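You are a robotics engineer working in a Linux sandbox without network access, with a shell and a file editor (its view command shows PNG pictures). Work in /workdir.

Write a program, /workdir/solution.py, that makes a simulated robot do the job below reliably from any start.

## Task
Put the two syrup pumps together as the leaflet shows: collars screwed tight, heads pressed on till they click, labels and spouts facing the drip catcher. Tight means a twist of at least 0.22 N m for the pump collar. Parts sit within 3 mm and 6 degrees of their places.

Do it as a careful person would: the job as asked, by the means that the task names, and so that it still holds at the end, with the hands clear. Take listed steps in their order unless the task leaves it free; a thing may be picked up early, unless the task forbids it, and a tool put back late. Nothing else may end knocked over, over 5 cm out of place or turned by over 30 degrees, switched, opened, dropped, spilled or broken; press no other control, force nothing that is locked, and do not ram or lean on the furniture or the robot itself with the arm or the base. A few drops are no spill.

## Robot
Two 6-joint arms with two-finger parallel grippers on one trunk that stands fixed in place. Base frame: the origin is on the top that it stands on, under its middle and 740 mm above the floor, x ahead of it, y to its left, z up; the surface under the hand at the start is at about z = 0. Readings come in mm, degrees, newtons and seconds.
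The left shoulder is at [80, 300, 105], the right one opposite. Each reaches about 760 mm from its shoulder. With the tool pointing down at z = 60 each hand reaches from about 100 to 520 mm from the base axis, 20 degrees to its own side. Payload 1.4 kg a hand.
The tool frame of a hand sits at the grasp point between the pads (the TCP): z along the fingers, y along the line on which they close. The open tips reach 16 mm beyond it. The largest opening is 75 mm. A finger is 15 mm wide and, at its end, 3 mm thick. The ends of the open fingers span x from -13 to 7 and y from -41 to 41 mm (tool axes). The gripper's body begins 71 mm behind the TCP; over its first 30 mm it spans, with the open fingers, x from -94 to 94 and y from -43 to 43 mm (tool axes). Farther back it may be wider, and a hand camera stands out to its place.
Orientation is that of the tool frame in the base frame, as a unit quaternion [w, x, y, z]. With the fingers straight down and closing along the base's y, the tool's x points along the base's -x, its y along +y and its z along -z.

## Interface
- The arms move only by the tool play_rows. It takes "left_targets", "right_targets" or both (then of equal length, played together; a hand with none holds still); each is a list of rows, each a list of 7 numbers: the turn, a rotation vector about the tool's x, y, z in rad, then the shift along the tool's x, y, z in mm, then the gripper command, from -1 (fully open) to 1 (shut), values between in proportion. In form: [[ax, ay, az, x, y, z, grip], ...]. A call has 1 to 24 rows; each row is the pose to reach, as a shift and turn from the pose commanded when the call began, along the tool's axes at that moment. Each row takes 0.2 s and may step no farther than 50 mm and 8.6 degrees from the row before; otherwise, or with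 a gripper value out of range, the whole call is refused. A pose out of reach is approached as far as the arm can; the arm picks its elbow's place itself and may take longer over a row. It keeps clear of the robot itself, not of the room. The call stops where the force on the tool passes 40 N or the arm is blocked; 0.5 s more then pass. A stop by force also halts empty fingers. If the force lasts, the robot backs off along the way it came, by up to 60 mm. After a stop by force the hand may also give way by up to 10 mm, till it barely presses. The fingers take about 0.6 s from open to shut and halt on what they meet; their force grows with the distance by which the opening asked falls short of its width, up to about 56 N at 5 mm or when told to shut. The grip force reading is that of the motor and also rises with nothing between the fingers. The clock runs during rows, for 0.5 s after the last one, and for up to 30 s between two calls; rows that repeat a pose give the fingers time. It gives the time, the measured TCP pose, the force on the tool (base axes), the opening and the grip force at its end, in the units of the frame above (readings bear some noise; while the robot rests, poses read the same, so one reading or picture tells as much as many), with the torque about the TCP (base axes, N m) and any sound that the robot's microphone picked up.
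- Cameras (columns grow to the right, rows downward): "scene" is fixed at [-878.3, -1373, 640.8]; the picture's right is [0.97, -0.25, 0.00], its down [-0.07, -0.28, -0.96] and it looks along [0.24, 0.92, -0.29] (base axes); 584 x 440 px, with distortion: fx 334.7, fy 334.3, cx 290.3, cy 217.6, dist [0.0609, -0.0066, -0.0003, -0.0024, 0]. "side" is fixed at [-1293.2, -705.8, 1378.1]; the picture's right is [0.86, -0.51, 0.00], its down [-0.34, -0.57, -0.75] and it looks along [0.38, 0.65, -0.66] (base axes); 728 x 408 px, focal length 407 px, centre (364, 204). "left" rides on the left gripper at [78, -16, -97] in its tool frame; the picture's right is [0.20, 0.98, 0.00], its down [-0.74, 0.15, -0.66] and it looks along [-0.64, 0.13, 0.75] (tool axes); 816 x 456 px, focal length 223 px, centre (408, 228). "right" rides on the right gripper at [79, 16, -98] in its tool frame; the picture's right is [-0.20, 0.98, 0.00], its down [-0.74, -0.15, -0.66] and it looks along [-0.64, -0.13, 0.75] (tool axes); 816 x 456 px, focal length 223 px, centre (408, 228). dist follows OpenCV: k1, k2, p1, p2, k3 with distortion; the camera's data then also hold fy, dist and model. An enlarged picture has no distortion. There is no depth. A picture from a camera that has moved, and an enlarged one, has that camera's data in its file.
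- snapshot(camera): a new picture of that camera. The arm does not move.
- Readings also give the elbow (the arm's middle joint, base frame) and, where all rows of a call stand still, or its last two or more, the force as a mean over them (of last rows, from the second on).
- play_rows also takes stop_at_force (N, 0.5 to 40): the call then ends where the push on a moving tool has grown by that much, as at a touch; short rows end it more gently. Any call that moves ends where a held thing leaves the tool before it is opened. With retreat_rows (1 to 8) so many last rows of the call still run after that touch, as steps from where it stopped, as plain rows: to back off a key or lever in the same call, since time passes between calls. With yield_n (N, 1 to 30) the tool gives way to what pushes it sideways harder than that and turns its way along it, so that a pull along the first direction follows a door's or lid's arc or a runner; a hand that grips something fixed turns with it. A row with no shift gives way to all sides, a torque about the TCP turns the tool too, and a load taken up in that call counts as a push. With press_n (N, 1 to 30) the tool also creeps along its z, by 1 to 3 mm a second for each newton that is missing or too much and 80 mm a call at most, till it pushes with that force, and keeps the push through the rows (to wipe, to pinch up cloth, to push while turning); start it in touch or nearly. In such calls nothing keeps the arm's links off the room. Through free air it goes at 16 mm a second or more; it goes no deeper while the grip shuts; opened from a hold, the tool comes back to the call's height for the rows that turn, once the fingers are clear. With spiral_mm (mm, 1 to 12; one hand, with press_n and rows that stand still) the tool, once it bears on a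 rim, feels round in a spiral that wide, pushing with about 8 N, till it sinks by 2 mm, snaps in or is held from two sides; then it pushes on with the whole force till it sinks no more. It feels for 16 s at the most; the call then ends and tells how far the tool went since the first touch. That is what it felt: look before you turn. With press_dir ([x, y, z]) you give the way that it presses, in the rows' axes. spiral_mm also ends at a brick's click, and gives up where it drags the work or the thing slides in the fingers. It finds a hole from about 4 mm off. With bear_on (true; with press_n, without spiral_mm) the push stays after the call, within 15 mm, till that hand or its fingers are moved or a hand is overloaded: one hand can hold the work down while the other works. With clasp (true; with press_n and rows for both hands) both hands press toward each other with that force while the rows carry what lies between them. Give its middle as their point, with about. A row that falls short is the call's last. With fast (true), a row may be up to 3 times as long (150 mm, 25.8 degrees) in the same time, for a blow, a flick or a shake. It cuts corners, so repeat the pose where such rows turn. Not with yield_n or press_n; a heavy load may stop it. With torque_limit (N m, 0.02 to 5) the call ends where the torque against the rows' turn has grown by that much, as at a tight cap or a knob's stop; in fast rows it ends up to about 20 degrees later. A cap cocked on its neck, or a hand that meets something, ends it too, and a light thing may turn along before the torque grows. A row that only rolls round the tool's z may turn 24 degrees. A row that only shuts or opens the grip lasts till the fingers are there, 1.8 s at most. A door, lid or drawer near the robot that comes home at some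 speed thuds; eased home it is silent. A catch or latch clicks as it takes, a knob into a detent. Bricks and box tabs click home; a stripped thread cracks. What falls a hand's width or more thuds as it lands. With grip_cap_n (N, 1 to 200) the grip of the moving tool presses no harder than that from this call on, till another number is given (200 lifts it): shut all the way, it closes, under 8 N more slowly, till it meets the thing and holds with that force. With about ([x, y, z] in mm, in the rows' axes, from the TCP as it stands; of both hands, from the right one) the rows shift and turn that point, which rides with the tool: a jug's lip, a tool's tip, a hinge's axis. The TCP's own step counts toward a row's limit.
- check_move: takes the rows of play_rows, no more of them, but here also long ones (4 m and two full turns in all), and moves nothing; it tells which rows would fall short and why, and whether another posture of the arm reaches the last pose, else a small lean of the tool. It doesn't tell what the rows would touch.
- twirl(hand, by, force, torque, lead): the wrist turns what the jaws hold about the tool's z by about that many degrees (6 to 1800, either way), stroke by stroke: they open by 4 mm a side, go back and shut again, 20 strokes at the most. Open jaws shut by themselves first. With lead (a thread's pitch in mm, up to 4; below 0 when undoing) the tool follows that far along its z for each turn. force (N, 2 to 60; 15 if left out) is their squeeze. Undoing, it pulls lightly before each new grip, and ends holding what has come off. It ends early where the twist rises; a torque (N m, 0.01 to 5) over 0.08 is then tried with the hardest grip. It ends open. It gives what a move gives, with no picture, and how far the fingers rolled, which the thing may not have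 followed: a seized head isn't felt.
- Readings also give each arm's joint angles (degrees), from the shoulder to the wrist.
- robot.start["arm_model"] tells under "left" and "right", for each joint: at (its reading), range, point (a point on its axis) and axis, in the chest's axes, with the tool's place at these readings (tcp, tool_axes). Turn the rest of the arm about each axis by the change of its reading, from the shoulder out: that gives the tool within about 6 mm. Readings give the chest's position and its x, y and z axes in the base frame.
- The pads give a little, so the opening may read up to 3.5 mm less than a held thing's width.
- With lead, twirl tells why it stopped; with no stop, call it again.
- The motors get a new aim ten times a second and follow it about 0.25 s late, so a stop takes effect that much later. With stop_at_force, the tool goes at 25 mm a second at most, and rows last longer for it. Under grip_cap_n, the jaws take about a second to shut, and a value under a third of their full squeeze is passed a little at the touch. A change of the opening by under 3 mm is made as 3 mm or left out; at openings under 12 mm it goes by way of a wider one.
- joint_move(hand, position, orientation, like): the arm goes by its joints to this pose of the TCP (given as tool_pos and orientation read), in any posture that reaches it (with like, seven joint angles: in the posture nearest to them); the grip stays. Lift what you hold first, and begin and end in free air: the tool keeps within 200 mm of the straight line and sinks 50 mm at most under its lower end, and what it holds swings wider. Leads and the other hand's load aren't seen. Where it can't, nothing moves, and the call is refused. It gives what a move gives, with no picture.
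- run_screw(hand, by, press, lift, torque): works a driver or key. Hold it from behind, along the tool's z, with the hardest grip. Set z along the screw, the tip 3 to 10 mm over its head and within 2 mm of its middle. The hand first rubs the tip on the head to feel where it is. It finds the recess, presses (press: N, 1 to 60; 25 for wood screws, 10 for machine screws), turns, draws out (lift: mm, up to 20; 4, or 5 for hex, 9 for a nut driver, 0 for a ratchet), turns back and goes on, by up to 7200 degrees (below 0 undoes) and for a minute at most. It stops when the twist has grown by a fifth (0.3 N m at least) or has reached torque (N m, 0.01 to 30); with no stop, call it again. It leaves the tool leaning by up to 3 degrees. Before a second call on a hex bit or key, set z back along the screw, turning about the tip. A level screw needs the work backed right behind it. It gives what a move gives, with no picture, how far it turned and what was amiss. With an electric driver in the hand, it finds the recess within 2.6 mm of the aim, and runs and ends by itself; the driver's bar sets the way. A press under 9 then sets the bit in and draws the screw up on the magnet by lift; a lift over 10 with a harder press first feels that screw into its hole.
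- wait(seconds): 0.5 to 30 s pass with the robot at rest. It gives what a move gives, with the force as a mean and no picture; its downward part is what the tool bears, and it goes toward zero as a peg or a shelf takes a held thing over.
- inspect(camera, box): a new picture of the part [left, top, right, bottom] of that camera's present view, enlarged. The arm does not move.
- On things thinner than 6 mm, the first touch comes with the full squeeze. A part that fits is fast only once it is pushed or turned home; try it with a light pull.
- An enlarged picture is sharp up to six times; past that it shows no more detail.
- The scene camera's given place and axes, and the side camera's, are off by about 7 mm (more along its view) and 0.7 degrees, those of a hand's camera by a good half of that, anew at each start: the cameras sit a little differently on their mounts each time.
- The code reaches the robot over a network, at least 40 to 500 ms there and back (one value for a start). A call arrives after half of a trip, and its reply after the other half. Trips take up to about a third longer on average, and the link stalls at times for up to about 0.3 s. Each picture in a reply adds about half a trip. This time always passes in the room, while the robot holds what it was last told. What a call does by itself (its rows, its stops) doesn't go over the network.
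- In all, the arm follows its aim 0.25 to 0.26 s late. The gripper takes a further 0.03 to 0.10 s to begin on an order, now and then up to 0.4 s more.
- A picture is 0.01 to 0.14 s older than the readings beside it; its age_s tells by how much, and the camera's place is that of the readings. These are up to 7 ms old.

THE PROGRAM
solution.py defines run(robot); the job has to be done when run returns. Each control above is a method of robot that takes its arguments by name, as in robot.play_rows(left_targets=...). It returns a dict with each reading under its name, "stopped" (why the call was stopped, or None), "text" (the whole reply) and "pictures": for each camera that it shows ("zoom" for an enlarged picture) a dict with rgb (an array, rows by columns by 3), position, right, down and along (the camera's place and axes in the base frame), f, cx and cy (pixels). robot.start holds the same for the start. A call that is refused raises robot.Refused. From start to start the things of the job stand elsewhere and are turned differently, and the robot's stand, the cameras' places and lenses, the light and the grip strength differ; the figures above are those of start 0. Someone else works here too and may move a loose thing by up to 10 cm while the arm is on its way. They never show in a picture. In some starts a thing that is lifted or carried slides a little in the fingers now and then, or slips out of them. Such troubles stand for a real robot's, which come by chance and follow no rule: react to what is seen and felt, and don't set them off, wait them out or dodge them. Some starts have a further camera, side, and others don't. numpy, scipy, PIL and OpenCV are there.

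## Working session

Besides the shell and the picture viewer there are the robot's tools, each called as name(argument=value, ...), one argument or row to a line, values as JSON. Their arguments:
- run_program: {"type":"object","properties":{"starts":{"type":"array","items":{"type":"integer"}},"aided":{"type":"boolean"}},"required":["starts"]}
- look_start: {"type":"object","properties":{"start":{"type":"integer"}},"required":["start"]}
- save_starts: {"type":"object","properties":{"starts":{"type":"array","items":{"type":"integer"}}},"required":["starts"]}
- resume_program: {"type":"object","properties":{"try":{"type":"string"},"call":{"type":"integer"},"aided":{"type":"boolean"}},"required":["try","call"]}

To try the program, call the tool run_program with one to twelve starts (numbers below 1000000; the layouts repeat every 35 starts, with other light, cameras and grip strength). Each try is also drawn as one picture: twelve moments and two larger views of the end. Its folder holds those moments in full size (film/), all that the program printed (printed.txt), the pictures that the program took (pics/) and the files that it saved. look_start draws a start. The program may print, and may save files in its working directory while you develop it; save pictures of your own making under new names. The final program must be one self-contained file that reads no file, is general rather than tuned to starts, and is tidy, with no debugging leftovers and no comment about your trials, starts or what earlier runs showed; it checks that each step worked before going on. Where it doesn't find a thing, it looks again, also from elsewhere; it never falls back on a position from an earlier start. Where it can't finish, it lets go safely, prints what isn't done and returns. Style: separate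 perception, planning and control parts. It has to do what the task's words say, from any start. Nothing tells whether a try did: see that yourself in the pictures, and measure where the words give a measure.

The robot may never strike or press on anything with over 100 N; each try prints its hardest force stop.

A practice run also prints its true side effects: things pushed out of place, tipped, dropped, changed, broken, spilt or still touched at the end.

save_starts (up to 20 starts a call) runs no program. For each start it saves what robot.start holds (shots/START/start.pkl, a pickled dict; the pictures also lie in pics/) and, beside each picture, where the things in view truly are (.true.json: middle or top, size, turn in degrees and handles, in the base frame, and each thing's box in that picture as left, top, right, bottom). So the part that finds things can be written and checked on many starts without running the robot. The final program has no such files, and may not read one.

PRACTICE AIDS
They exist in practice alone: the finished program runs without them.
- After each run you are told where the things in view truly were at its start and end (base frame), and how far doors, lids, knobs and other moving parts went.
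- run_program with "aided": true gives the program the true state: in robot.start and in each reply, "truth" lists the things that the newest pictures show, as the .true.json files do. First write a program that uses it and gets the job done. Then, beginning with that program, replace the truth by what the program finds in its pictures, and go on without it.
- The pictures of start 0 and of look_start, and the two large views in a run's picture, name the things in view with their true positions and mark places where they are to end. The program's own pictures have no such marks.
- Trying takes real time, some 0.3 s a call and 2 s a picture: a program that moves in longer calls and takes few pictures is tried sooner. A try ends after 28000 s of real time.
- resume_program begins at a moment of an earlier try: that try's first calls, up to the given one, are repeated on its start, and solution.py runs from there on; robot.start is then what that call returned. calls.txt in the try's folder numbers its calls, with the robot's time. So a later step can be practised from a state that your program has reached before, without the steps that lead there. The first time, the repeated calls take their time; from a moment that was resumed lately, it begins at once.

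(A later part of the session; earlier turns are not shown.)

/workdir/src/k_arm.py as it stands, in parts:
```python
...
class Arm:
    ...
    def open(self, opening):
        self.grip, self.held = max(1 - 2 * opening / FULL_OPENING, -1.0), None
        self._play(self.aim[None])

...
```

View /workdir/start0/pics/000_left.png

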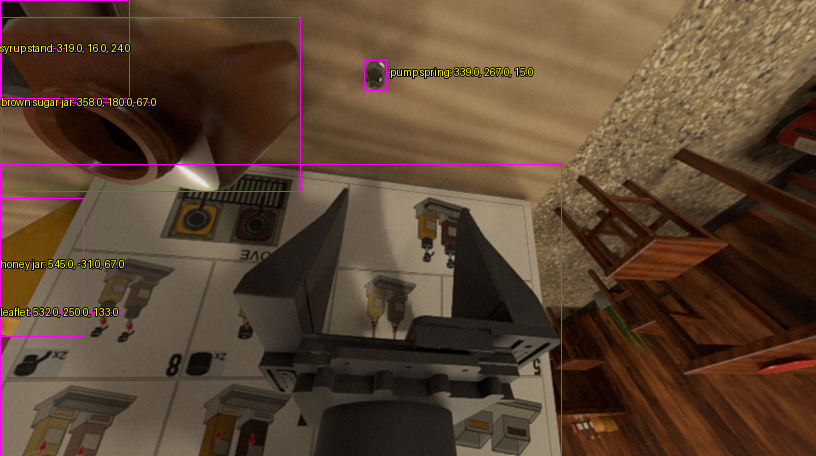

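```bash
cd /workdir && grep -v "  lower\|  turn\|  shove" runs/016_start4/notes.txt | cut -c1-150 | head -230
```

```text
40 t79 calibration 0.12 levels [np.float64(-2.1195175407227627), np.float64(-3.2937003985267914)]
40 t79 missing []
40 t79 label brown jar 3 0.03 [0.2 4.1 4.5 0.  0.1 1.4 0.  0. ]
42 t113 label brown jar 3 0.05 [1.2 5.1 4.5 0.  0.1 2.1 0.  0. ]
44 t116 label brown jar 3 0.15 [1.2 6.1 4.5 0.  0.1 2.1 0.  0. ]
46 t119 label brown jar 3 0.22 [2.2 7.1 4.5 0.  0.1 2.1 0.  0. ]
48 t121 label honey jar 0 0.68 [0.  2.7 6.9 2.2 0.  0.  0.  0. ]
52 t133 label honey jar 0 0.68 [0.  2.7 6.9 3.2 0.  0.  0.  0. ]
56 t145 label honey jar 0 0.68 [0.  3.7 7.4 3.2 0.  0.  0.  0. ]
60 t156 label honey jar 0 0.68 [0.  3.7 7.4 4.1 0.  0.  0.  0. ]
64 t168 CHECKPOINT survey
64 t168 move catcher left tilt 10 final True
67 t174 #0 measure catcher s0.79 n192 d[-0.1 -0.1  0.1  0.5  1.4  0.4] at [272.1 423.9   0.4]
74 t182 #1 measure catcher s0.76 n192 d[ 0.  -0.1  0.   0.1 -0.  -0. ] at [272.2 423.9   0.4]
79 t189 gripped 53.7 of 53.2 miss 1.5
81 t191 #2 held catcher s0.68 n176 d[0.5 1.1 0.1 0.5 0.4 0.7] at [270.1 422.9  20.1]
83 t193 #3 held catcher s0.66 n176 d[-0.4 -0.2 -0.3  0.1 -0.1  0.1] at [352.3 405.5  37.5]
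84 t193 #4 measure stand s0.72 n157 d[ 0.  -0.1 -0.2  0.7  0.5  0.2] at [405.2 393.5   0.2]
90 t199 #5 held catcher s0.66 n176 d[-0.2  0.1 -0.   0.   0.1  0.5] at [355.3 403.9  34.1]
91 t199 #6 measure stand s0.73 n163 d[ 0.  -0.   0.  -0.1  0.2 -0.2] at [405.1 393.7  -0.1]
104 t214 #7 measure stand s0.75 n186 d[ 0.  -0.1  0.   0.7 -0.2 -0. ] at [405.8 393.6  -0.1]
127 t246 #8 measure stand s0.75 n225 d[ 0.   0.  -0.1 -0.2 -0.2  0. ] at [405.5 393.4  -0.1]
128 t246 #9 measure catcher s0.69 n214 d[-1.5 -0.3 -0.1 -3.1 -0.2  1.7] at [371.7 400.    9.5]
128 t246 catcher [  0.6  -1.4  -0.1   0.9 -34.4   9.6]
128 t246 CHECKPOINT catcher
128 t246 move brown jar left tilt 30 final False
131 t251 #10 measure brown jar s0.76 n158 d[ 0.   0.   0.8  1.8 -0.5 -0.6] at [460.5 538.4  -0.6]
137 t257 #11 measure brown jar s0.77 n154 d[-0.   0.1  0.  -0.4  0.1  0. ] at [460.1 538.5  -0.6]
143 t266 gripped 55.5 of 56.0 miss 1.2
145 t268 #12 held brown jar s0.79 n151 d[-0.   0.4  0.   0.8 -0.1 -1.4] at [455.9 536.9  21.8]
147 t272 #13 held brown jar s0.79 n151 d[-0.1 -0.  -0.  -0.   0.2  0.1] at [264.  614.9  24.7]
159 t286 set down left 9.2
163 t290 #14 measure brown jar s0.76 n158 d[ 0.1  0.1 -0.6  0.4 -0.9  0.7] at [263.9 619.2  -0.3]
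163 t290 move brown jar left tilt 40 final True
166 t296 #15 measure brown jar s0.77 n155 d[-0.  -0.2 -0.1  2.4 -0.7  0.3] at [266.5 618.5   0. ]
173 t303 #16 measure brown jar s0.78 n145 d[-0.  -0.1 -0.  -0.2 -0.   0.1] at [266.5 618.5   0.1]
177 t310 gripped 55.5 of 56.0 miss 0.2
179 t311 #17 held brown jar s0.78 n114 d[ 0.1 -0.4  0.   0.2  0.2 -0.2] at [263.5 615.5  18.7]
181 t315 #18 held brown jar s0.76 n113 d[ 0.1  0.5 -0.1 -0.4 -0.5  0.3] at [441.9 430.7  57.2]
182 t315 #19 measure stand s0.74 n61 d[-0.1  0.   0.1 -0.5  0.1 -0.4] at [405.  393.5  -0.4]
187 t320 #20 held brown jar s0.76 n113 d[ 0.   0.1  0.2 -0.1  0.4 -0.1] at [443.4 432.   59.4]
188 t320 #21 measure stand s0.76 n68 d[-0.1  0.1 -0.  -0.2 -0.2  0.4] at [404.8 393.3  -0. ]
190 t322 over brown jar [-0.1  0.1 -0.1 -0.  -0.5 46.8]
210 t346 in brown jar [ 0.7 -0.8 -0.1  0.6  2.   0.2]
216 t351 #22 measure brown jar s0.76 n126 d[-0.1  0.  -0.1 -0.4  0.4  0.1] at [443.6 432.    8.2]
216 t351 rests brown jar [-0.1  0.  -0.1 -0.5  0.3  0.1]
216 t351 CHECKPOINT brown
216 t351 move honey jar left tilt 40 final False
219 t364 #23 measure honey jar s0.78 n156 d[-0.2  0.   0.   0.4 -2.  -0.4] at [580.4 301.9  -0.4]
222 t366 #24 measure honey jar s0.77 n151 d[-0.1 -0.   0.1 -0.   0.7  0.1] at [580.4 302.5  -0.3]
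227 t374 gripped 31.5 of 32.2 miss 0.7
229 t376 #25 held honey jar s0.74 n139 d[-0.2  0.1  0.1  0.1  0.7 -0.5] at [573.7 303.7  18.2]
231 t383 #26 held honey jar s0.78 n135 d[ 0.1 -0.1  0.3  0.4  0.3 -0.4] at [157.1 638.8  23.4]
243 t397 set down left 9.0
247 t401 #27 measure honey jar s0.80 n153 d[ 0.1  0.1 -0.6 -0.8  3.9  1.3] at [154.1 648.6   0.3]
247 t401 move honey jar left tilt 30 final True
250 t407 #28 measure honey jar s0.75 n162 d[-0.1 -0.1 -0.3  1.4 -0.1 -0.4] at [155.7 648.4  -0.1]
253 t410 #29 measure honey jar s0.73 n161 d[-0.  -0.  -0.1 -0.3 -0.  -0.2] at [155.4 648.3  -0.3]
260 t419 gripped 30.9 of 32.2 miss 1.6
262 t421 #30 held honey jar s0.73 n141 d[-0.3  0.  -0.7 -0.7  1.5  0.2] at [152.5 645.1  18.7]
264 t427 #31 held honey jar s0.76 n141 d[-0.2  0.  -0.2  0.   0.3 -0.1] at [418.4 341.9  62.6]
265 t427 #32 measure stand s0.73 n161 d[-0.1 -0.  -0.  -0.1 -0.2 -0.2] at [404.7 393.1  -0.2]
272 t434 #33 held honey jar s0.77 n141 d[-0.   0.1 -0.1  0.4 -0.2  0.1] at [423.6 343.   58.6]
273 t434 #34 measure stand s0.71 n155 d[-0.  -0.   0.   0.2 -0.2  0. ] at [404.9 392.8  -0.2]
279 t442 over honey jar [-0.1 -0.  -0.3 -0.3 -1.1 46.8]
299 t466 in honey jar [ 0.3 -1.2  0.2  3.2  0.9  0. ]
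305 t470 #35 measure honey jar s0.78 n129 d[-0.1  0.  -0.3 -0.4  0.6  0.3] at [424.  341.8   8.3]
305 t470 rests honey jar [-0.1  0.  -0.3 -0.4  0.4  0.4]
305 t470 CHECKPOINT honey
305 t470 move barrel left tilt 50 final True
308 t479 #36 measure barrel s0.81 n216 d[-0.4 -0.2  0.1  0.1  0.3  1.1] at [121.9 565.2   6.6]
311 t482 #37 measure barrel s0.80 n206 d[-0.1 -0.  -0.   0.5 -0.2  0.1] at [122.5 565.    6.6]
313 t486 gripped 30.8 of 32.4 miss 1.2
315 t488 #38 held barrel s0.81 n198 d[ 0.2  0.3 -0.2  0.2 -0.3  0.7] at [120.1 565.3  28.7]
317 t493 #39 held barrel s0.74 n200 d[ 0.   0.2 -0.   0.1  0.   0.1] at [439.5 432.9 154.3]
318 t493 #40 measure brown jar s0.89 n204 d[ 0.   0.1  0.1  0.  -0.9  0.1] at [443.7 430.6   8.1]
321 t496 #41 held barrel s0.74 n200 d[ 0.  -0.1 -0.  -0.3  0.2 -0. ] at [444.2 430.8 154.2]
322 t496 #42 measure brown jar s0.86 n185 d[ 0.   0.   0.  -0.2  0.2  0.3] at [443.5 430.9   8.4]
325 t499 over barrel [ -0.1  -0.3   0.    0.1  -0.1 141.7]
362 t544 in barrel [ 0.   0.1  0.1 -0.2 -0.6 33. ]
368 t548 #43 measure barrel s0.86 n119 d[ 0.  -0.1 -0.   0.  -0.5  0.2] at [443.9 430.8  24.6]
368 t548 rests barrel [ 0.  -0.1 -0.   0.2 -0.4 16.2]
368 t548 CHECKPOINT barrel0
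368 t548 move barrel left tilt 95 final True
371 t556 #44 measure barrel s0.81 n163 d[-0.6  0.5 -0.   0.5  1.5  0.6] at [161.8  56.7   7. ]
375 t560 #45 measure barrel s0.75 n159 d[-0.   0.   0.  -0.2 -0.9  0.2] at [161.6  55.8   7.2]
382 t570 gripped 31.5 of 32.4 miss 1.3
384 t572 #46 held barrel s0.81 n139 d[ 0.   0.3 -0.2  0.1 -0.4  0. ] at [160.2  55.2  29.2]
387 t578 #47 held barrel s0.80 n139 d[ 0.  -0.4 -0.1  0.2 -0.3  0.4] at [427.6 337.5 159.2]
388 t578 #48 measure honey jar s0.00 n0 d[0. 0. 0. 0. 0. 0.] at [424.  341.8   8.3]
388 t578 #49 measure honey jar s0.00 n0 d[0. 0. 0. 0. 0. 0.] at [424.  341.8   8.3]
391 t581 #50 held barrel s0.81 n139 d[-0.1  0.2 -0.1  0.   0.2  0.2] at [423.6 342.6 154.2]
392 t581 #51 measure honey jar s0.00 n0 d[0. 0. 0. 0. 0. 0.] at [424.  341.8   8.3]
392 t581 #52 measure honey jar s0.00 n0 d[0. 0. 0. 0. 0. 0.] at [424.  341.8   8.3]
394 t584 over barrel [  0.1   0.    0.1   0.1   0.7 140.9]
429 t625 in barrel [-0.4 -0.2  0.2 -3.1 -0.4 35.3]
435 t629 #53 measure barrel s0.86 n57 d[-0.3 -0.2  0.  -0.2  0.6  0.5] at [424.1 342.5  24.7]
435 t629 rests barrel [-0.3 -0.2  0.   0.1  0.3 16.5]
435 t629 CHECKPOINT barrel1
435 t629 move spring left tilt 30 final True
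438 t637 #54 measure spring s0.68 n165 d[ 0.1  0.2 -0.   0.7  0.7 -0.7] at [448.4 652.6  -0.7]
442 t641 #55 measure spring s0.67 n167 d[-0.  -0.1  0.   0.1 -0.4 -0.8] at [448.5 652.2  -1.5]
449 t651 gripped 13.3 of 14.0 miss 1.4
451 t652 #56 held spring s0.73 n89 d[ 0.2 -1.4  0.  -0.9 -0.4 -0.8] at [448.8 652.   16.9]
453 t656 #57 held spring s0.75 n96 d[ 0.9  0.4 -0.3  1.1 -0.6  0.1] at [442.  431.6 171.9]
454 t656 #58 measure brown jar s0.71 n119 d[ 0.  -0.   0.1  0.4 -0.3 -0.8] at [443.9 430.6   7.6]
455 t656 #59 measure barrel s0.86 n121 d[ 0.  -0.2  0.  -0.4 -0.2  0.2] at [443.9 430.6  24. ]
455 t656 top of barrel [ -0.7  -0.3 149.4]
460 t661 #60 held spring s0.75 n96 d[-0.   0.1  0.   0.2 -0.   0. ] at [443.8 430.8 168.7]
461 t661 #61 measure brown jar s0.73 n128 d[ 0.2 -0.1 -0.  -0.   0.5  0.2] at [444.  431.3   7.8]
462 t661 #62 measure barrel s0.85 n121 d[ 0.  -0.3  0.  -0.4 -0.2  0. ] at [443.8 430.9  24.2]
462 t661 top of barrel [ -0.7  -0.2 149.4]
464 t664 over spring [  0.1   0.2  -0.1   0.4  -0.5 155.6]
471 t672 in spring [ -0.1   0.   -0.   -0.2   0.8 135.5]
476 t676 CHECKPOINT spring0
476 t676 move spring left tilt 30 final True
479 t682 #63 measure spring s0.71 n169 d[ 0.1 -0.2 -0.   0.4  1.   1.2] at [241.  213.5   1.7]
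482 t684 #64 measure spring s0.68 n170 d[-0.1 -0.   0.  -0.1 -0.1 -0.4] at [240.9 213.4   1.3]
489 t694 gripped 13.3 of 14.0 miss 0.9
491 t696 #65 held spring s0.75 n107 d[-0.4 -2.1  0.3 -1.8 -0.1  0.5] at [240.9 212.1  26. ]
493 t700 #66 held spring s0.76 n105 d[-0.2 -0.2  0.  -0.   0.2  0.5] at [426.6 339.  172.1]
494 t700 #67 measure honey jar s0.65 n92 d[-0.1 -0.1  0.1  0.3  0.3 -0. ] at [424.4 342.    8.2]
495 t700 #68 measure barrel s0.86 n123 d[ 0.1 -0.2  0.  -0.4 -0.2 -0.1] at [424.  342.5  24.6]
495 t700 top of barrel [ -0.7  -0.3 149.4]
502 t708 #69 held spring s0.75 n108 d[ 0.3 -0.1  0.  -0.2 -0.5  0.3] at [423.8 341.3 169.5]
503 t708 #70 measure honey jar s0.66 n94 d[ 0.  -0.   0.2  0.4 -0.1 -0.2] at [424.8 341.9   8.1]
504 t708 #71 measure barrel s0.86 n122 d[ 0.1 -0.3  0.  -0.5 -0.2  0. ] at [424.4 342.2  24.5]
504 t708 top of barrel [ -0.8  -0.3 149.4]
509 t714 over spring [ -0.   -0.2   0.2  -0.2  -0.1 156.6]
516 t723 in spring [  0.2   0.4  -0.2  -0.    0.3 136.3]
521 t727 CHECKPOINT spring1
521 t727 move plunger left tilt 30 final True
524 t732 #72 measure plunger s0.78 n220 d[ 0.2 -0.  -0.   1.1  0.4 -0.8] at [373.7 593.5   7.2]
527 t735 #73 measure plunger s0.76 n219 d[ 0.   0.   0.  -0.1  0.3 -0. ] at [373.6 593.7   7.2]
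529 t739 gripped 7.0 of 8.0 miss 0.8
531 t740 #74 held plunger s0.75 n191 d[-0.6 -0.8  0.3 -0.3  0.8 -0.1] at [372.5 594.1  26. ]
533 t743 #75 held plunger s0.73 n192 d[ 0.1  0.  -0.  -0.2  0.1 -0.3] at [443.2 434.2 169.4]
534 t743 #76 measure brown jar s0.65 n119 d[-0.2  0.1 -0.2  0.3  0.1 -0.4] at [444.2 431.2   7.4]
535 t743 #77 measure barrel s0.84 n118 d[-0.2 -0.4  0.  -0.6  0.1  0.3] at [444.2 431.2  24.1]
535 t743 top of barrel [ -1.    0.3 149.7]
541 t750 #78 held plunger s0.72 n191 d[-0.   0.  -0.  -0.1 -0.2  0.1] at [443.7 430.6 169.6]
542 t750 #79 measure brown jar s0.67 n119 d[-0.   0.1  0.1 -0.1  0.3 -0.1] at [444.  431.5   7.2]
543 t750 #80 measure barrel s0.84 n118 d[-0.1 -0.4  0.  -0.6  0.1 -0. ] at [444.1 431.6  23.9]
543 t750 top of barrel [ -1.    0.2 149.7]
549 t757 over plunger [  0.   -0.2  -0.1   0.6  -0.6 157.8]
568 t780 in plunger [  0.9  -1.9   0.    3.8   1.9 114. ]
574 t784 #81 measure plunger s0.62 n132 d[-0.2  0.4 -0.   0.8  1.5  0.4] at [443.8 433.2 121.6]
574 t784 rests plunger [ -0.2   0.4  -0.    0.5   1.4 114.4]
574 t784 CHECKPOINT plunger0
574 t784 move plunger left tilt 30 final True
577 t789 #82 measure plunger s0.75 n224 d[-0.  -0.5 -0.   1.2  0.3 -0.1] at [315.5 164.    8.4]
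580 t792 #83 measure plunger s0.75 n223 d[-0.   0.1 -0.   0.2 -0.1 -0.1] at [315.6 163.9   8.3]
587 t801 gripped 7.0 of 8.0 miss 0.8
589 t803 #84 held plunger s0.75 n189 d[-0.2 -0.9  0.2 -0.5 -0.5  0.3] at [314.6 165.4  31.8]
591 t806 #85 held plunger s0.82 n189 d[-0.1 -0.6  0.1  0.1  0.4 -0.1] at [426.4 340.5 171.4]
592 t806 #86 measure honey jar s0.63 n149 d[-0.   0.3  0.7 -0.5 -0.8  0.2] at [423.9 341.    8.3]
593 t806 #87 measure barrel s0.84 n124 d[-0.  -0.2  0.  -0.5 -0.2 -0.4] at [424.  341.3  24.4]
593 t806 top of barrel [ -0.8  -0.2 149.1]
600 t814 #88 held plunger s0.79 n189 d[ 0.   0.2  0.   0.3 -0.1 -0.1] at [422.8 343.6 171.5]
601 t814 #89 measure honey jar s0.64 n120 d[-0.   0.  -0.3 -0.   0.5 -0.3] at [423.8 341.5   8. ]
602 t814 #90 measure barrel s0.83 n118 d[ 0.1 -0.3  0.  -0.6 -0.2  0.1] at [424.1 341.9  24.1]
602 t814 top of barrel [ -0.9  -0.3 149.2]
608 t822 over plunger [ -0.1   0.1  -0.1  -0.   -1.3 153.7]
625 t842 in plunger [  0.2  -1.9   0.1   2.5   0.6 113. ]
631 t846 #91 measure plunger s0.78 n131 d[-0.1  0.2  0.   0.8  0.   1.3] at [424.  341.7 122.3]
631 t846 rests plunger [ -0.1   0.2   0.    0.6  -0.  114.3]
631 t846 CHECKPOINT plunger1
631 t846 move collar left tilt 30 final True
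634 t853 #92 measure collar s0.88 n187 d[ 0.   0.1 -0.  -0.1  0.4 -0.6] at [235.1 694.8  -0.5]
637 t856 #93 measure collar s0.90 n183 d[-0.   0.1 -0.   0.4  0.1  0. ] at [235.4 694.9  -0.5]
643 t864 gripped 41.3 of 42.0 miss 0.7
645 t866 #94 held collar s0.89 n148 d[ 0.   0.1 -0.  -0.5  0.   0.1] at [233.4 693.3  20.3]
647 t871 #95 held collar s0.86 n148 d[ 0.1 -0.  -0.1  0.6 -0.1 -0.1] at [444.7 433.2 208.8]
648 t871 #96 measure brown jar s0.67 n130 d[-0.1  0.2  0.4 -0.3 -0.7  0.7] at [443.4 430.7   7.9]
649 t871 #97 measure barrel s0.82 n118 d[-0.2 -0.   0.  -0.   0.3 -0.2] at [444.1 431.   24.4]
649 t871 top of barrel [ -0.1   0.5 149.5]
650 t871 #98 measure plunger s0.71 n122 d[-0.1  0.1  0.   0.2  0.7 -0.6] at [444.3 431.6 121.7]
650 t871 top of plunger [  0.2   0.8 188.8]
657 t879 #99 held collar s0.86 n148 d[ 0.1  0.  -0.1 -0.3 -0.2  0. ] at [444.4 433.3 206. ]
658 t879 #100 measure brown jar s0.66 n137 d[-0.1  0.1  0.1  0.2  0.1  0.1] at [443.5 430.7   8. ]
659 t879 #101 measure barrel s0.83 n117 d[-0.2 -0.   0.  -0.1  0.2  0.1] at [444.4 431.1  24.6]
659 t879 top of barrel [ -0.1   0.5 149.6]
660 t879 #102 measure plunger s0.77 n103 d[-0.1 -0.3  0.   0.3  0.7 -0.3] at [445.  431.8 121.6]
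660 t879 top of plunger [  0.1   0.8 188.5]
664 t884 over collar [ -0.2  -0.1   0.1  -0.   -0.5 192.4]
691 t916 in collar [  0.3  -1.9  -0.4   3.6  -0.9 128.7]
697 t920 #103 measure collar s0.84 n176 d[-0.1 -0.1 -0.   0.1 -0.4  0.3] at [444.7 431.4 137.1]
697 t920 rests collar [ -0.1  -0.1  -0.    0.1  -0.5 129. ]
697 t920 CHECKPOINT collaron0
697 t920 stroke left tilt 40 angle 102
700 t925 #104 measure collar s0.78 n161 d[ 0.1  0.1  0.  -0.2  1.   0.1] at [444.5 432.5 137.1]
704 t931 gripped 41.0 of 42.0 miss 1.4
725 t958 #105 measure collar s0.83 n112 d[ 0.2  0.  -0.  -0.3 -0.8 -0.9] at [444.2 431.8 136.2]
728 t962 gripped 40.8 of 42.0 miss 0.6
749 t989 #106 measure collar s0.83 n113 d[ 0.  -0.  -0.  -0.   0.2 -1.2] at [444.2 431.9 135. ]
754 t995 gripped 41.3 of 42.0 miss 0.7
775 t1022 #107 measure collar s0.83 n113 d[-0.1  0.  -0.  -0.1 -0.1 -1.1] at [444.1 431.8 133.9]
778 t1026 gripped 40.4 of 42.0 miss 1.4
799 t1052 #108 measure collar s0.82 n115 d[ 0.  -0.   0.   0.2  0.1 -1.2] at [444.3 431.9 132.7]
803 t1058 gripped 41.1 of 42.0 miss 0.8
824 t1084 #109 measure collar s0.81 n115 d[-0.1  0.  -0.  -0.5 -0.1 -1.4] at [443.9 431.8 131.3]
828 t1090 gripped 41.2 of 42.0 miss 0.6
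839 t1103 #110 measure collar s0.86 n172 d[-0.  -0.1 -0.   0.4 -0.   0.1] at [444.2 431.7 131.4]
839 t1103 tight at 123.3
839 t1103 CHECKPOINT collar0
839 t1103 move collar left tilt 30 final True
842 t1108 #111 measure collar s0.92 n186 d[-0.1 -0.1  0.  -0.2  0.7 -0.3] at [493.2  70.    0.2]
848 t1114 #112 measure collar s0.91 n183 d[ 0.  -0.  -0.  -0.2 -0.2  0.1] at [493.   69.8   0.2]
856 t1125 gripped 40.6 of 42.0 miss 0.8
858 t1127 #113 held collar s0.90 n146 d[-0.   0.  -0.  -0.2  0.9 -0.2] at [491.7  71.1  21.2]
860 t1130 #114 held collar s0.87 n146 d[-0.   0.1  0.  -0.2 -0.1 -0.1] at [422.1 339.5 209.2]
861 t1130 #115 measure honey jar s0.63 n137 d[ 0.   0.1  0.2 -0.2 -0.4  0.3] at [423.5 341.2   8.3]
862 t1130 #116 measure barrel s0.84 n116 d[-0.  -0.2  0.  -0.3 -0.1  0.2] at [424.1 341.4  24.7]
862 t1130 top of barrel [ -0.5  -0.1 149.4]
863 t1130 #117 measure plunger s0.74 n107 d[-0.1  0.1  0.   0.1  0.4  0.2] at [424.2 341.9 122.8]
863 t1130 top of plunger [  0.1   0.5 189.5]
870 t1138 #118 held collar s0.87 n146 d[ 0.  -0.1 -0.   0.1 -0.1  0.2] at [424.9 342.6 205.1]
871 t1138 #119 measure honey jar s0.62 n137 d[-0.   0.1  0.2 -0.3  0.6 -0.2] at [423.2 341.7   8.1]
872 t1138 #120 measure barrel s0.80 n117 d[ 0.1 -0.3  0.  -0.4 -0.1  0.1] at [424.  342.1  24.6]
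872 t1138 top of barrel [ -0.7  -0.2 149.5]
873 t1138 #121 measure plunger s0.81 n97 d[-0.2  0.   0.   0.2  0.3  0.3] at [424.3 342.4 122.8]
873 t1138 top of plunger [  0.2   0.4 189.7]
875 t1141 over collar [ -0.    0.1   0.2   0.1  -0.4 192.5]
900 t1171 in collar [ -0.   -1.6  -0.    1.2   0.8 129.4]
906 t1175 #122 measure collar s0.89 n176 d[-0.1 -0.1 -0.  -0.4 -0.9  0.2] at [423.9 341.7 137.6]
906 t1175 rests collar [ -0.1  -0.1  -0.   -0.4  -0.9 129.5]
906 t1175 CHECKPOINT collaron1
906 t1175 stroke left tilt 50 angle 108
909 t1179 #123 measure collar s0.86 n170 d[ 0.1  0.1  0.   0.   0.2 -0.2] at [423.9 341.9 137.4]
912 t1185 gripped 40.6 of 42.0 miss 0.4
```

```bash
cd /workdir && cat runs/017_start4/notes.txt | cut -c1-170 | tail -62; cat runs/017_start4/printed.txt | head -20; ls runs/017_start4 | grep -v "^im"
```

```text
1105 t1429 #12 measure head s0.35 n185 d[ 1.8 -1.8  2.1  0.6  5.6  3.9] at [445.6 439.2 174.2]
1105 t1429 rests head [  0.    0.    0.    0.    0.  162.3]
1105 t1429 CHECKPOINT head0
1105 t1429 move head left tilt 0 final False
1108 t1434 #13 measure head s0.80 n182 d[ 0.1 -0.3 -0.1  0.8  0.3 -0.5] at [192.9 230.7   0.1]
1111 t1437 #14 measure head s0.79 n185 d[ 0.1 -0.4 -0.   0.6 -0.3  0.3] at [193.6 230.5   0.5]
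1116 t1444 gripped 26.9 of 28.0 miss 0.6
1118 t1446 #15 held head s0.81 n157 d[ 0.5 -0.9  0.3 -0.   0.1 -0.1] at [192.1 231.4  24.8]
1120 t1449 #16 held head s0.80 n157 d[ 0.2 -0.   0.1 -0.3 -0.  -0. ] at [178.4 486.7  26.3]
1122 t1452   lower left 17.4 asked 17.4 side [-0.4  1.3] strain [-0.1 -0.1 -1.2]
1123 t1453   lower left 13.7 asked 14.4 side [ 1.1 -1.4] strain [-0.1  0.  -0.6]
1124 t1454   lower left 9.8 asked 11.4 side [ 0.9 -1.9] strain [-0.1  0.  -0. ]
1125 t1456   lower left 8.2 asked 8.4 side [ 0.5 -2. ] strain [-0.  -0.  -1.1]
1126 t1457   lower left 8.1 asked 5.4 side [ 0.5 -1.7] strain [ 0.1 -0.2 -3.6]
1127 t1458   lower left 8.0 asked 2.4 side [ 0.8 -1.8] strain [ 0.2 -0.3 -6.1]
1127 t1458 set down left 8.0
1131 t1462 #17 measure head s0.84 n181 d[ 0.  -0.  -0.4  0.4 -2.7 -0.2] at [178.8 483.1  -0.2]
1131 t1462 move head left tilt 40 final True
1134 t1466 #18 measure head s0.86 n190 d[ 0.   0.   0.   0.  -0.1  1. ] at [178.8 483.    0.8]
1137 t1468 #19 measure head s0.85 n186 d[-0.   0.  -0.  -0.  -0.1  0.1] at [178.8 482.9   0.9]
1143 t1477 gripped 27.0 of 28.0 miss 0.8
1145 t1478 #20 held head s0.85 n156 d[ 0.1  0.   0.4  0.4  0.4 -0.3] at [177.3 480.6  24.8]
1147 t1483 #21 held head s0.82 n156 d[ 0.1 -0.  -0.  -0.1 -0.  -0.4] at [422.8 343.1 210.6]
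1148 t1483 #22 measure honey jar s0.64 n74 d[-0.  -0.1 -2.3  0.7 -0.6  0. ] at [424.  341.    8.1]
1149 t1483 #23 measure collar s0.84 n181 d[-0.1 -0.2  0.  -0.2 -0.  -0.1] at [424.5 341.5 131.5]
1149 t1483 top of collar [ -0.3   0.  154.3]
1150 t1483 #24 measure plunger s0.79 n111 d[-0.  -0.   0.   0.   0.2 -0.5] at [424.7 341.7 122.3]
1150 t1483 top of plunger [  0.    0.2 189.2]
1156 t1490 #25 held head s0.82 n156 d[-0.2 -0.  -0.1  0.  -0.1 -0. ] at [424.4 341.7 208.9]
1157 t1490 #26 measure honey jar s0.63 n73 d[-0.1 -0.  -0.4  0.  -0.6 -0.2] at [424.1 340.3   8. ]
1158 t1490 #27 measure collar s0.84 n182 d[-0.1 -0.2  0.  -0.2 -0.   0. ] at [424.5 341.  131.3]
1158 t1490 top of collar [ -0.3   0.  154.4]
1159 t1490 #28 measure plunger s0.79 n111 d[-0.1 -0.   0.   0.   0.2  0. ] at [424.7 341.2 122.2]
1159 t1490 top of plunger [ -0.    0.2 189.2]
1164 t1496 over head [  0.1   0.   -0.1  -0.3  -0.3 195.5]
1164 t1496   lower left 13.6 asked 13.6 side [-0.3 -0.3] strain [-0.5  0.   1.2]
1165 t1498   lower left 12.3 asked 10.6 side [-0.2 -1. ] strain [-0.   0.1  0.6]
1166 t1499   lower left 8.5 asked 7.6 side [-0.5 -0.9] strain [-0.2  0.1  0.8]
1167 t1500   lower left 5.5 asked 4.6 side [-0.6 -0.9] strain [-0.1  0.1  0.9]
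1168 t1501   lower left 4.9 asked 1.6 side [ 0.7 -0.7] strain [-0.1  0.1  0.4]
1169 t1502   lower left 4.0 asked -1.4 side [2.8 0.2] strain [-0.2  0.   0.4]
1170 t1504   lower left 3.7 asked -4.4 side [ 2.7 -0.3] strain [ 0.2  0.  -0.9]
1171 t1505   lower left 3.3 asked -7.4 side [ 2.5 -0.3] strain [ 0.6 -0.1 -1.9]
1172 t1506   lower left 3.0 asked -10.4 side [ 3.8 -0.3] strain [ 0.7 -0.  -2.5]
1172 t1506 in head [  0.3  -2.7  -0.4   5.1  -0.2 185.3]
1174 t1508   press 4 moved [ 0.2  0.1  0.  -1.4  0.3 -0.8] strain [-0.4 -0.  -3. ] F [-0.5, -0.5, 3.2] 
1175 t1509   press 7 moved [ 0.1  0.6  0.2 -3.   0.3 -3. ] strain [-0.1 -0.1 -6. ] F [1.3, 0.2, 7.8] 
1176 t1511   press 10 moved [ 0.1  0.6 -0.  -3.   1.  -4.1] strain [ 0.2 -0.1 -9.2] F [-1.5, -1.3, 8.7] 
1177 t1512   press 13 moved [ 0.1  0.8  0.4 -4.1  1.7 -5.8] strain [  0.2  -0.1 -12.2] F [0.0, 0.8, 11.1] 
1178 t1514   press 16 moved [ 0.2  1.   0.5 -4.5  1.6 -7.8] strain [  0.5  -0.3 -15.3] F [-0.5, 0.7, 16.0] 
1179 t1515 SOUND heard: snap
1179 t1515   press 19 moved [  0.2   1.8   0.3  -5.2   1.5 -14.1] strain [ -0.2  -0.4 -17. ] F [1.6, 0.4, 18.3] 
1180 t1517   press 22 moved [  0.3   1.6   0.4  -6.1   1.7 -17.6] strain [  0.8  -0.3 -20.8] F [-1.5, -0.1, 19.0] 
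1181 t1519   press 25 moved [  0.5   1.6   0.4  -5.7   2.  -18.2] strain [  1.4  -0.5 -24.4] F [0.8, 0.3, 26.2] 
1182 t1520   press 28 moved [  0.5   1.2   0.4  -5.6   2.1 -18.7] strain [  1.4  -0.6 -27.7] F [-3.1, -0.7, 26.7] 
1183 t1522   press 31 moved [  0.7   1.2   0.4  -5.9   1.9 -19.1] strain [  1.3  -0.7 -30.7] F [-1.0, -0.4, 30.3] 
1184 t1523   press 34 moved [  0.6   1.1   0.4  -6.    1.8 -19.9] strain [  1.3  -0.7 -33.8] F [-2.7, -0.4, 32.6] 
1184 t1523 click False
1190 t1531 #29 measure head s0.32 n188 d[ 0.7 -0.7 -1.3 -0.3  0.4  0.8] at [424.5 341.4 174.2]
1190 t1531 #30 measure head s0.33 n188 d[-0.1 -1.  -1.   0.7  0.5  3.1] at [425.5 341.4 176.6]
1190 t1531 rests head [  0.    0.    0.    0.    0.  165.3]
1190 t1531 CHECKPOINT head1
calls.txt
film
film.png
fits.pkl
log.pkl
notes.txt
pics
printed.txt
solution.py
state_head0.pkl
state_head1.pkl
```

```bash
cd /workdir && grep "  turn" runs/016_start4/notes.txt | cut -c1-110 | awk 'NR%4==0 || (NR>84 && NR<96)' | head -70; echo; grep "  turn" runs/016_start0/notes.txt | cut -c1-110 | tail -12; echo; tail -12 runs/016_start0/notes.txt | cut -c1-170; tail -22 runs/016_start1/notes.txt | cut -c1-170
```

```text
708 t937   turn 24 got 23.3 strain [-0.2 -0.5 -2.1] twist 0.16 T 0.05 
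712 t941   turn 48 got 47.3 strain [-0.4 -0.4 -2.3] twist 0.14 T 0.07 
716 t946   turn 72 got 71.5 strain [-0.6 -0.2 -2.3] twist 0.12 T 0.05 
720 t951   turn 96 got 95.5 strain [-0.5  0.  -2.2] twist 0.13 T 0.08 
731 t966   turn 120 got 17.4 strain [ 0.2 -0.2 -2.8] twist 0.16 T 0.07 
735 t971   turn 144 got 41.7 strain [ 0.3 -0.2 -2.5] twist 0.08 T 0.06 
739 t976   turn 168 got 65.4 strain [ 0.  -0.1 -3.1] twist 0.11 T 0.07 
743 t981   turn 192 got 89.7 strain [-0.  -0.1 -2.5] twist 0.05 T 0.10 
756 t998   turn 216 got 11.4 strain [-0.3 -0.7 -1.9] twist 0.23 T 0.11 
760 t1003   turn 240 got 35.5 strain [-0.7 -0.5 -1.6] twist 0.14 T 0.10 
764 t1008   turn 264 got 59.5 strain [-0.8 -0.4 -1.6] twist 0.15 T 0.14 
768 t1012   turn 288 got 83.4 strain [-0.7 -0.3 -1.5] twist 0.21 T 0.05 
779 t1027   turn 312 got 5.8 strain [ 0.3 -0.4 -2.2] twist 0.11 T 0.08 
783 t1032   turn 336 got 29.4 strain [ 0.2 -0.3 -2.6] twist 0.16 T 0.09 
787 t1037   turn 360 got 53.0 strain [ 0.1 -0.4 -2.6] twist 0.22 T 0.05 
791 t1042   turn 384 got 77.1 strain [-0.1 -0.2 -2.9] twist 0.22 T 0.03 
795 t1046   turn 408 got 101.7 strain [-0.2 -0.1 -2.7] twist 0.11 T 0.05 
807 t1063   turn 432 got 23.6 strain [ 0.3 -0.  -3.1] twist 0.13 T 0.13 
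811 t1068   turn 456 got 47.6 strain [ 0.3 -0.1 -3.2] twist 0.10 T 0.08 
815 t1072   turn 480 got 71.5 strain [ 0.2 -0.2 -3.1] twist 0.12 T 0.07 
819 t1077   turn 504 got 95.4 strain [-0.  -0.2 -2.9] twist 0.20 T 0.06 
820 t1078   turn 510 got 101.8 strain [-0.  -0.2 -3.3] twist 0.09 T 0.07 
829 t1091   turn 516 got 5.8 strain [ 0.2 -0.2 -2.8] twist 0.10 T 0.02 
830 t1092   turn 522 got 11.3 strain [ 0.2 -0.1 -2.9] twist 0.20 T 0.04 
831 t1094   turn 528 got 17.4 strain [ 0.3 -0.1 -2.6] twist 0.15 T 0.06 
832 t1095   turn 534 got 23.0 strain [ 0.2 -0.3 -3.1] twist 0.24 T 0.08 
833 t1096   turn 540 got 29.3 strain [ 0.2 -0.3 -2.8] twist 0.17 T 0.08 
834 t1097   turn 546 got 35.2 strain [ 0.2 -0.3 -2.7] twist 0.18 T 0.09 
835 t1098   turn 552 got 39.9 strain [ 0.  -0.4 -2.7] twist 0.43 T 0.34 
913 t1186   turn 6 got 5.8 strain [ 0.2 -0.1 -2.9] twist 0.11 T 0.03 
914 t1188   turn 12 got 12.0 strain [ 0.2 -0.1 -2.7] twist 0.02 T 0.07 
915 t1189   turn 18 got 17.9 strain [ 0.2 -0.2 -2.6] twist 0.10 T 0.06 
916 t1190   turn 24 got 23.7 strain [ 0.  -0.4 -2.5] twist 0.14 T 0.10 
920 t1195   turn 48 got 47.8 strain [-0.1 -0.2 -2.6] twist 0.10 T 0.04 
924 t1200   turn 72 got 71.9 strain [-0.5 -0.  -2.4] twist 0.06 T 0.06 
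928 t1205   turn 96 got 95.9 strain [-0.7  0.1 -2.6] twist 0.10 T 0.04 
939 t1220   turn 120 got 11.4 strain [-0.  -0.6 -2.3] twist 0.21 T 0.04 
943 t1225   turn 144 got 35.4 strain [-0.3 -0.4 -2.2] twist 0.13 T 0.10 
947 t1230   turn 168 got 59.4 strain [-0.1 -0.2 -2.8] twist 0.08 T 0.06 
951 t1234   turn 192 got 83.4 strain [-0.1 -0.3 -3.1] twist 0.14 T 0.04 
955 t1239   turn 216 got 107.4 strain [-0.2 -0.3 -2.8] twist 0.24 T 0.03 
965 t1253   turn 240 got 23.4 strain [ 0.  -0.4 -2.8] twist 0.23 T 0.05 
969 t1258   turn 264 got 47.6 strain [-0.5 -0.4 -2.2] twist 0.13 T 0.05 
973 t1263   turn 288 got 71.7 strain [-0.9 -0.1 -2.3] twist 0.10 T 0.10 
977 t1268   turn 312 got 95.7 strain [-0.9  0.3 -1.9] twist 0.18 T 0.05 
987 t1282   turn 336 got 11.9 strain [ 0.1 -0.2 -2.4] twist 0.13 T 0.08 
991 t1287   turn 360 got 35.9 strain [-0.4 -0.  -2.1] twist 0.06 T 0.05 
995 t1292   turn 384 got 59.7 strain [-0.3  0.  -2.4] twist 0.10 T 0.06 
999 t1296   turn 408 got 83.4 strain [-0.6  0.  -2.2] twist 0.22 T 0.03 
1003 t1301   turn 432 got 107.8 strain [-0.3  0.2 -2.2] twist 0.13 T 0.04 
1015 t1318   turn 456 got 23.2 strain [ 0.1 -0.6 -2.7] twist 0.22 T 0.07 
1019 t1322   turn 480 got 47.4 strain [-0.2 -0.5 -2.9] twist 0.09 T 0.02 
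1023 t1327   turn 504 got 71.1 strain [-0.9 -0.6 -2.2] twist 0.17 T 0.07 
1027 t1332   turn 528 got 95.5 strain [-1.  -0.1 -1.7] twist 0.13 T 0.06 
1039 t1348   turn 552 got 11.0 strain [-0.8 -1.  -1.6] twist 0.29 T 0.42 

810 t1044   turn 504 got 71.4 strain [-0.7 -0.1 -2.4] twist 0.12 T 0.08 
811 t1045   turn 510 got 77.2 strain [-0.8  0.3 -2.2] twist 0.19 T 0.05 
812 t1046   turn 516 got 83.5 strain [-0.6  0.2 -2. ] twist 0.12 T 0.10 
813 t1048   turn 522 got 89.3 strain [-0.7  0.3 -2. ] twist 0.21 T 0.10 
814 t1049   turn 528 got 95.6 strain [-0.5  0.3 -2. ] twist 0.13 T 0.05 
815 t1050   turn 534 got 101.5 strain [-0.6  0.4 -2.1] twist 0.19 T 0.05 
816 t1051   turn 540 got 108.0 strain [-0.4  0.6 -1.7] twist 0.02 T 0.03 
828 t1067   turn 546 got 5.6 strain [ 0.3 -0.2 -3.2] twist 0.26 T 0.13 
829 t1068   turn 552 got 11.2 strain [-0.3  0.1 -3. ] twist 0.31 T 0.26 
830 t1070   turn 558 got 16.2 strain [-1.   0.2 -2.7] twist 0.59 T 0.54 
915 t1177   turn 6 got 6.4 strain [ 1.2  3.  -5.3] twist 0.21 T 0.03 
916 t1178   turn 12 got 11.9 strain [ 1.5  3.3 -5.3] twist 0.42 T 0.05 

    for name,f in STEPS[first:]: f(rig);checkpoint(rig,name)
                                 ~^^^^^
  File "solution.py", line 2321, in <lambda>
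    STEPS=[('survey',survey),('catcher',catcher)]+[(JARS[k][:5],lambda r,k=k:put(r,JARS[k],k)) for k in(0,1)]+[(f'{kd}{k}',lambda r,k=k,kd=kd:collar(r,k) if kd=='collar' 
                                                                                                                                                                          
  File "solution.py", line 2302, in put
    seat=insert(rig,arm,goal,locate,F);rig.view(arm)
  File "solution.py", line 2164, in insert
    raise Setback(f"the {thing.kind} doesn't go in")
<run_path>.Setback: the head doesn't go in

1216 t1499 CHECKPOINT fail
244 t393 #33 measure stand s0.00 n0 d[0. 0. 0. 0. 0. 0.] at [ 499.9 -161.3   -0. ]
244 t393 #34 measure stand s0.00 n0 d[0. 0. 0. 0. 0. 0.] at [ 499.9 -161.3   -0. ]
244 t393 Traceback (most recent call last):
  File "solution.py", line 2327, in run
    for name,f in STEPS[first:]: f(rig);checkpoint(rig,name)
                                 ~^^^^^
  File "solution.py", line 2321, in <lambda>
    STEPS=[('survey',survey),('catcher',catcher)]+[(JARS[k][:5],lambda r,k=k:put(r,JARS[k],k)) for k in(0,1)]+[(f'{kd}{k}',lambda r,k=k,kd=kd:collar(r,k) if kd=='collar' 
                                                                             ~~~^^^^^^^^^^^^^
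  File "solution.py", line 2302, in put
    seat=insert(rig,arm,goal,locate,F);rig.view(arm)
  File "solution.py", line 2146, in insert
    seat = moved(upright(*locate_seat(arm)[:3, 3], yaw_of(goal)), offset)
                          ~~~~~~~~~~~^^^^^
  File "solution.py", line 2295, in locate
    if kind in JARS: find_seat(rig,arm,stand,2,2);return base()
                     ~~~~~~~~~^^^^^^^^^^^^^^^^^^^
  File "solution.py", line 2137, in find_seat
    raise Mislaid(thing, f"the {thing.kind} isn't where it was")
<run_path>.Mislaid: the stand isn't where it was

244 t393 CHECKPOINT fail
```

```bash
cd /workdir && cat runs/016_start8/printed.txt | head -30; python3 - <<'E'
import pickle
L=pickle.load(open('runs/016_start8/log.pkl','rb'))
for n,name,kw,r in L[-3:]:
    print(n,name,r['text'][:900]);print('--')
E
grep -v "  lower" runs/016_start8/notes.txt | tail -32 | cut -c1-170
```

```text
honey Mislaid('the honey jar slipped out of the fingers')
170 play_rows time: 302.1
left_tool_pos: [227.8, 499.4, 452.6]
left_orientation: [0.565, -0.331, 0.708, 0.265]
left_wrist_force: [1.4, -1.0, -1.2]
left_mean force: [1.17, -0.74, -1.35]
left_wrist_torque: [-0.03, 0.0, 0.03]
left_opening: 48.8
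left_finger_force: 0.1
left_joint angles: [-49.6, -27.9, 0.0, 75.2, 55.5, 90.6, 0.1]
left_elbow: [-7.0, 221.2, 338.2]
right_tool_pos: [481.4, 9.6, 131.8]
right_orientation: [0.278, -0.121, 0.952, 0.042]
right_wrist_force: [-1.4, -2.0, -1.9]
right_mean force: [-2.27, -2.15, -2.06]
right_wrist_torque: [0.01, -0.04, -0.01]
right_opening: 55.4
right_finger_force: 32.7
right_joint angles: [38.4, 39.7, 0.0, 52.4, 57.2, 101.9, 20.6]
right_elbow: [208.1, -183.0, 308.0]
right joints allow a turn about the tool's z of: [100.0, -140.0]
chest position: [0.1, -0.0, 105.0]
chest axes: [[1.0, 0.0, 0.0], [0.0, 1.0, 0.0], [0.0, 0.0, 1.0]]
--
171 inspect 1.69 times; it has an f, cx and cy of its own
--
172 play_rows time: 304.6
left_tool_pos: [227.8, 499.4, 452.6]
left_orientation: [0.565, -0.331, 0.708, 0.265]
left_wrist_force: [-0.3, -0.9, -1.2]
left_wrist_torque: [-0.04, 0.03, 0.01]
left_opening: 48.8
left_finger_force: 0.1
left_joint angles: [-49.5, -27.9, 0.0, 75.2, 55.5, 90.6, 0.1]
left_elbow: [-7.0, 221.2, 338.2]
right_tool_pos: [348.8, 26.2, 215.3]
right_orientation: [0.269, -0.257, 0.925, 0.081]
right_wrist_force: [0.2, -2.6, -1.3]
right_wrist_torque: [0.06, 0.02, 0.01]
right_opening: 22.4
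right_finger_force: 0.0
right_joint angles: [50.5, 20.1, 0.0, 62.9, 65.6, 99.7, 16.7]
right_elbow: [130.1, -215.0, 353.1]
right joints allow a turn about the tool's z of: [100.0, -140.0]
chest position: [0.1, -0.0, 105.0]
chest axes: [[1.0, 0.0, 0.0], [0.0, 1.0, 0.0], [0.0, 0.0, 1.0]]
stopped in row 5 (right hand): the held thing left the tool; the commanded pose is now the measured one
--
  File "solution.py", line 2321, in <lambda>
    STEPS=[('survey',survey),('catcher',catcher)]+[(JARS[k][:5],lambda r,k=k:put(r,JARS[k],k)) for k in(0,1)]+[(f'{kd}{k}',lambda r,k=k,kd=kd:collar(r,k) if kd=='collar' 
                                                                             ~~~^^^^^^^^^^^^^
  File "solution.py", line 2301, in put
    arm,goal=bring(rig,thing,Place(g0,F.release-F.rest,F.entry+14-F.rest,True,F.spare),[])
             ~~~~~^^^^^^^^^^^^^^^^^^^^^^^^^^^^^^^^^^^^^^^^^^^^^^^^^^^^^^^^^^^^^^^^^^^^^^^^
  File "solution.py", line 2096, in bring
    set_down(rig, arm, move.place)
    ~~~~~~~~^^^^^^^^^^^^^^^^^^^^^^
  File "solution.py", line 2064, in set_down
    thing, goal = arm.held, carry(rig, arm, place)
                            ~~~~~^^^^^^^^^^^^^^^^^
  File "solution.py", line 2059, in carry
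    rig.travel_to(arm, moved(tool, (0, 0, place.rise)))
    ~~~~~~~~~~~~~^^^^^^^^^^^^^^^^^^^^^^^^^^^^^^^^^^^^^^
  File "solution.py", line 1884, in travel_to
    self.travel(arm, arm.model.motor_angles(tool))
    ~~~~~~~~~~~^^^^^^^^^^^^^^^^^^^^^^^^^^^^^^^^^^^
  File "solution.py", line 1881, in travel
    arm.follow(path)
    ~~~~~~~~~~^^^^^^
  File "solution.py", line 1759, in follow
    self._trace(path[1:], step, rest=2)
    ~~~~~~~~~~~^^^^^^^^^^^^^^^^^^^^^^^^
  File "solution.py", line 1754, in _trace
    self._play(part)
    ~~~~~~~~~~^^^^^^
  File "solution.py", line 1739, in _play
    raise Mislaid(thing, f"the {thing.kind} slipped out of the fingers")
<run_path>.Mislaid: the honey jar slipped out of the fingers

172 t305 CHECKPOINT fail
```

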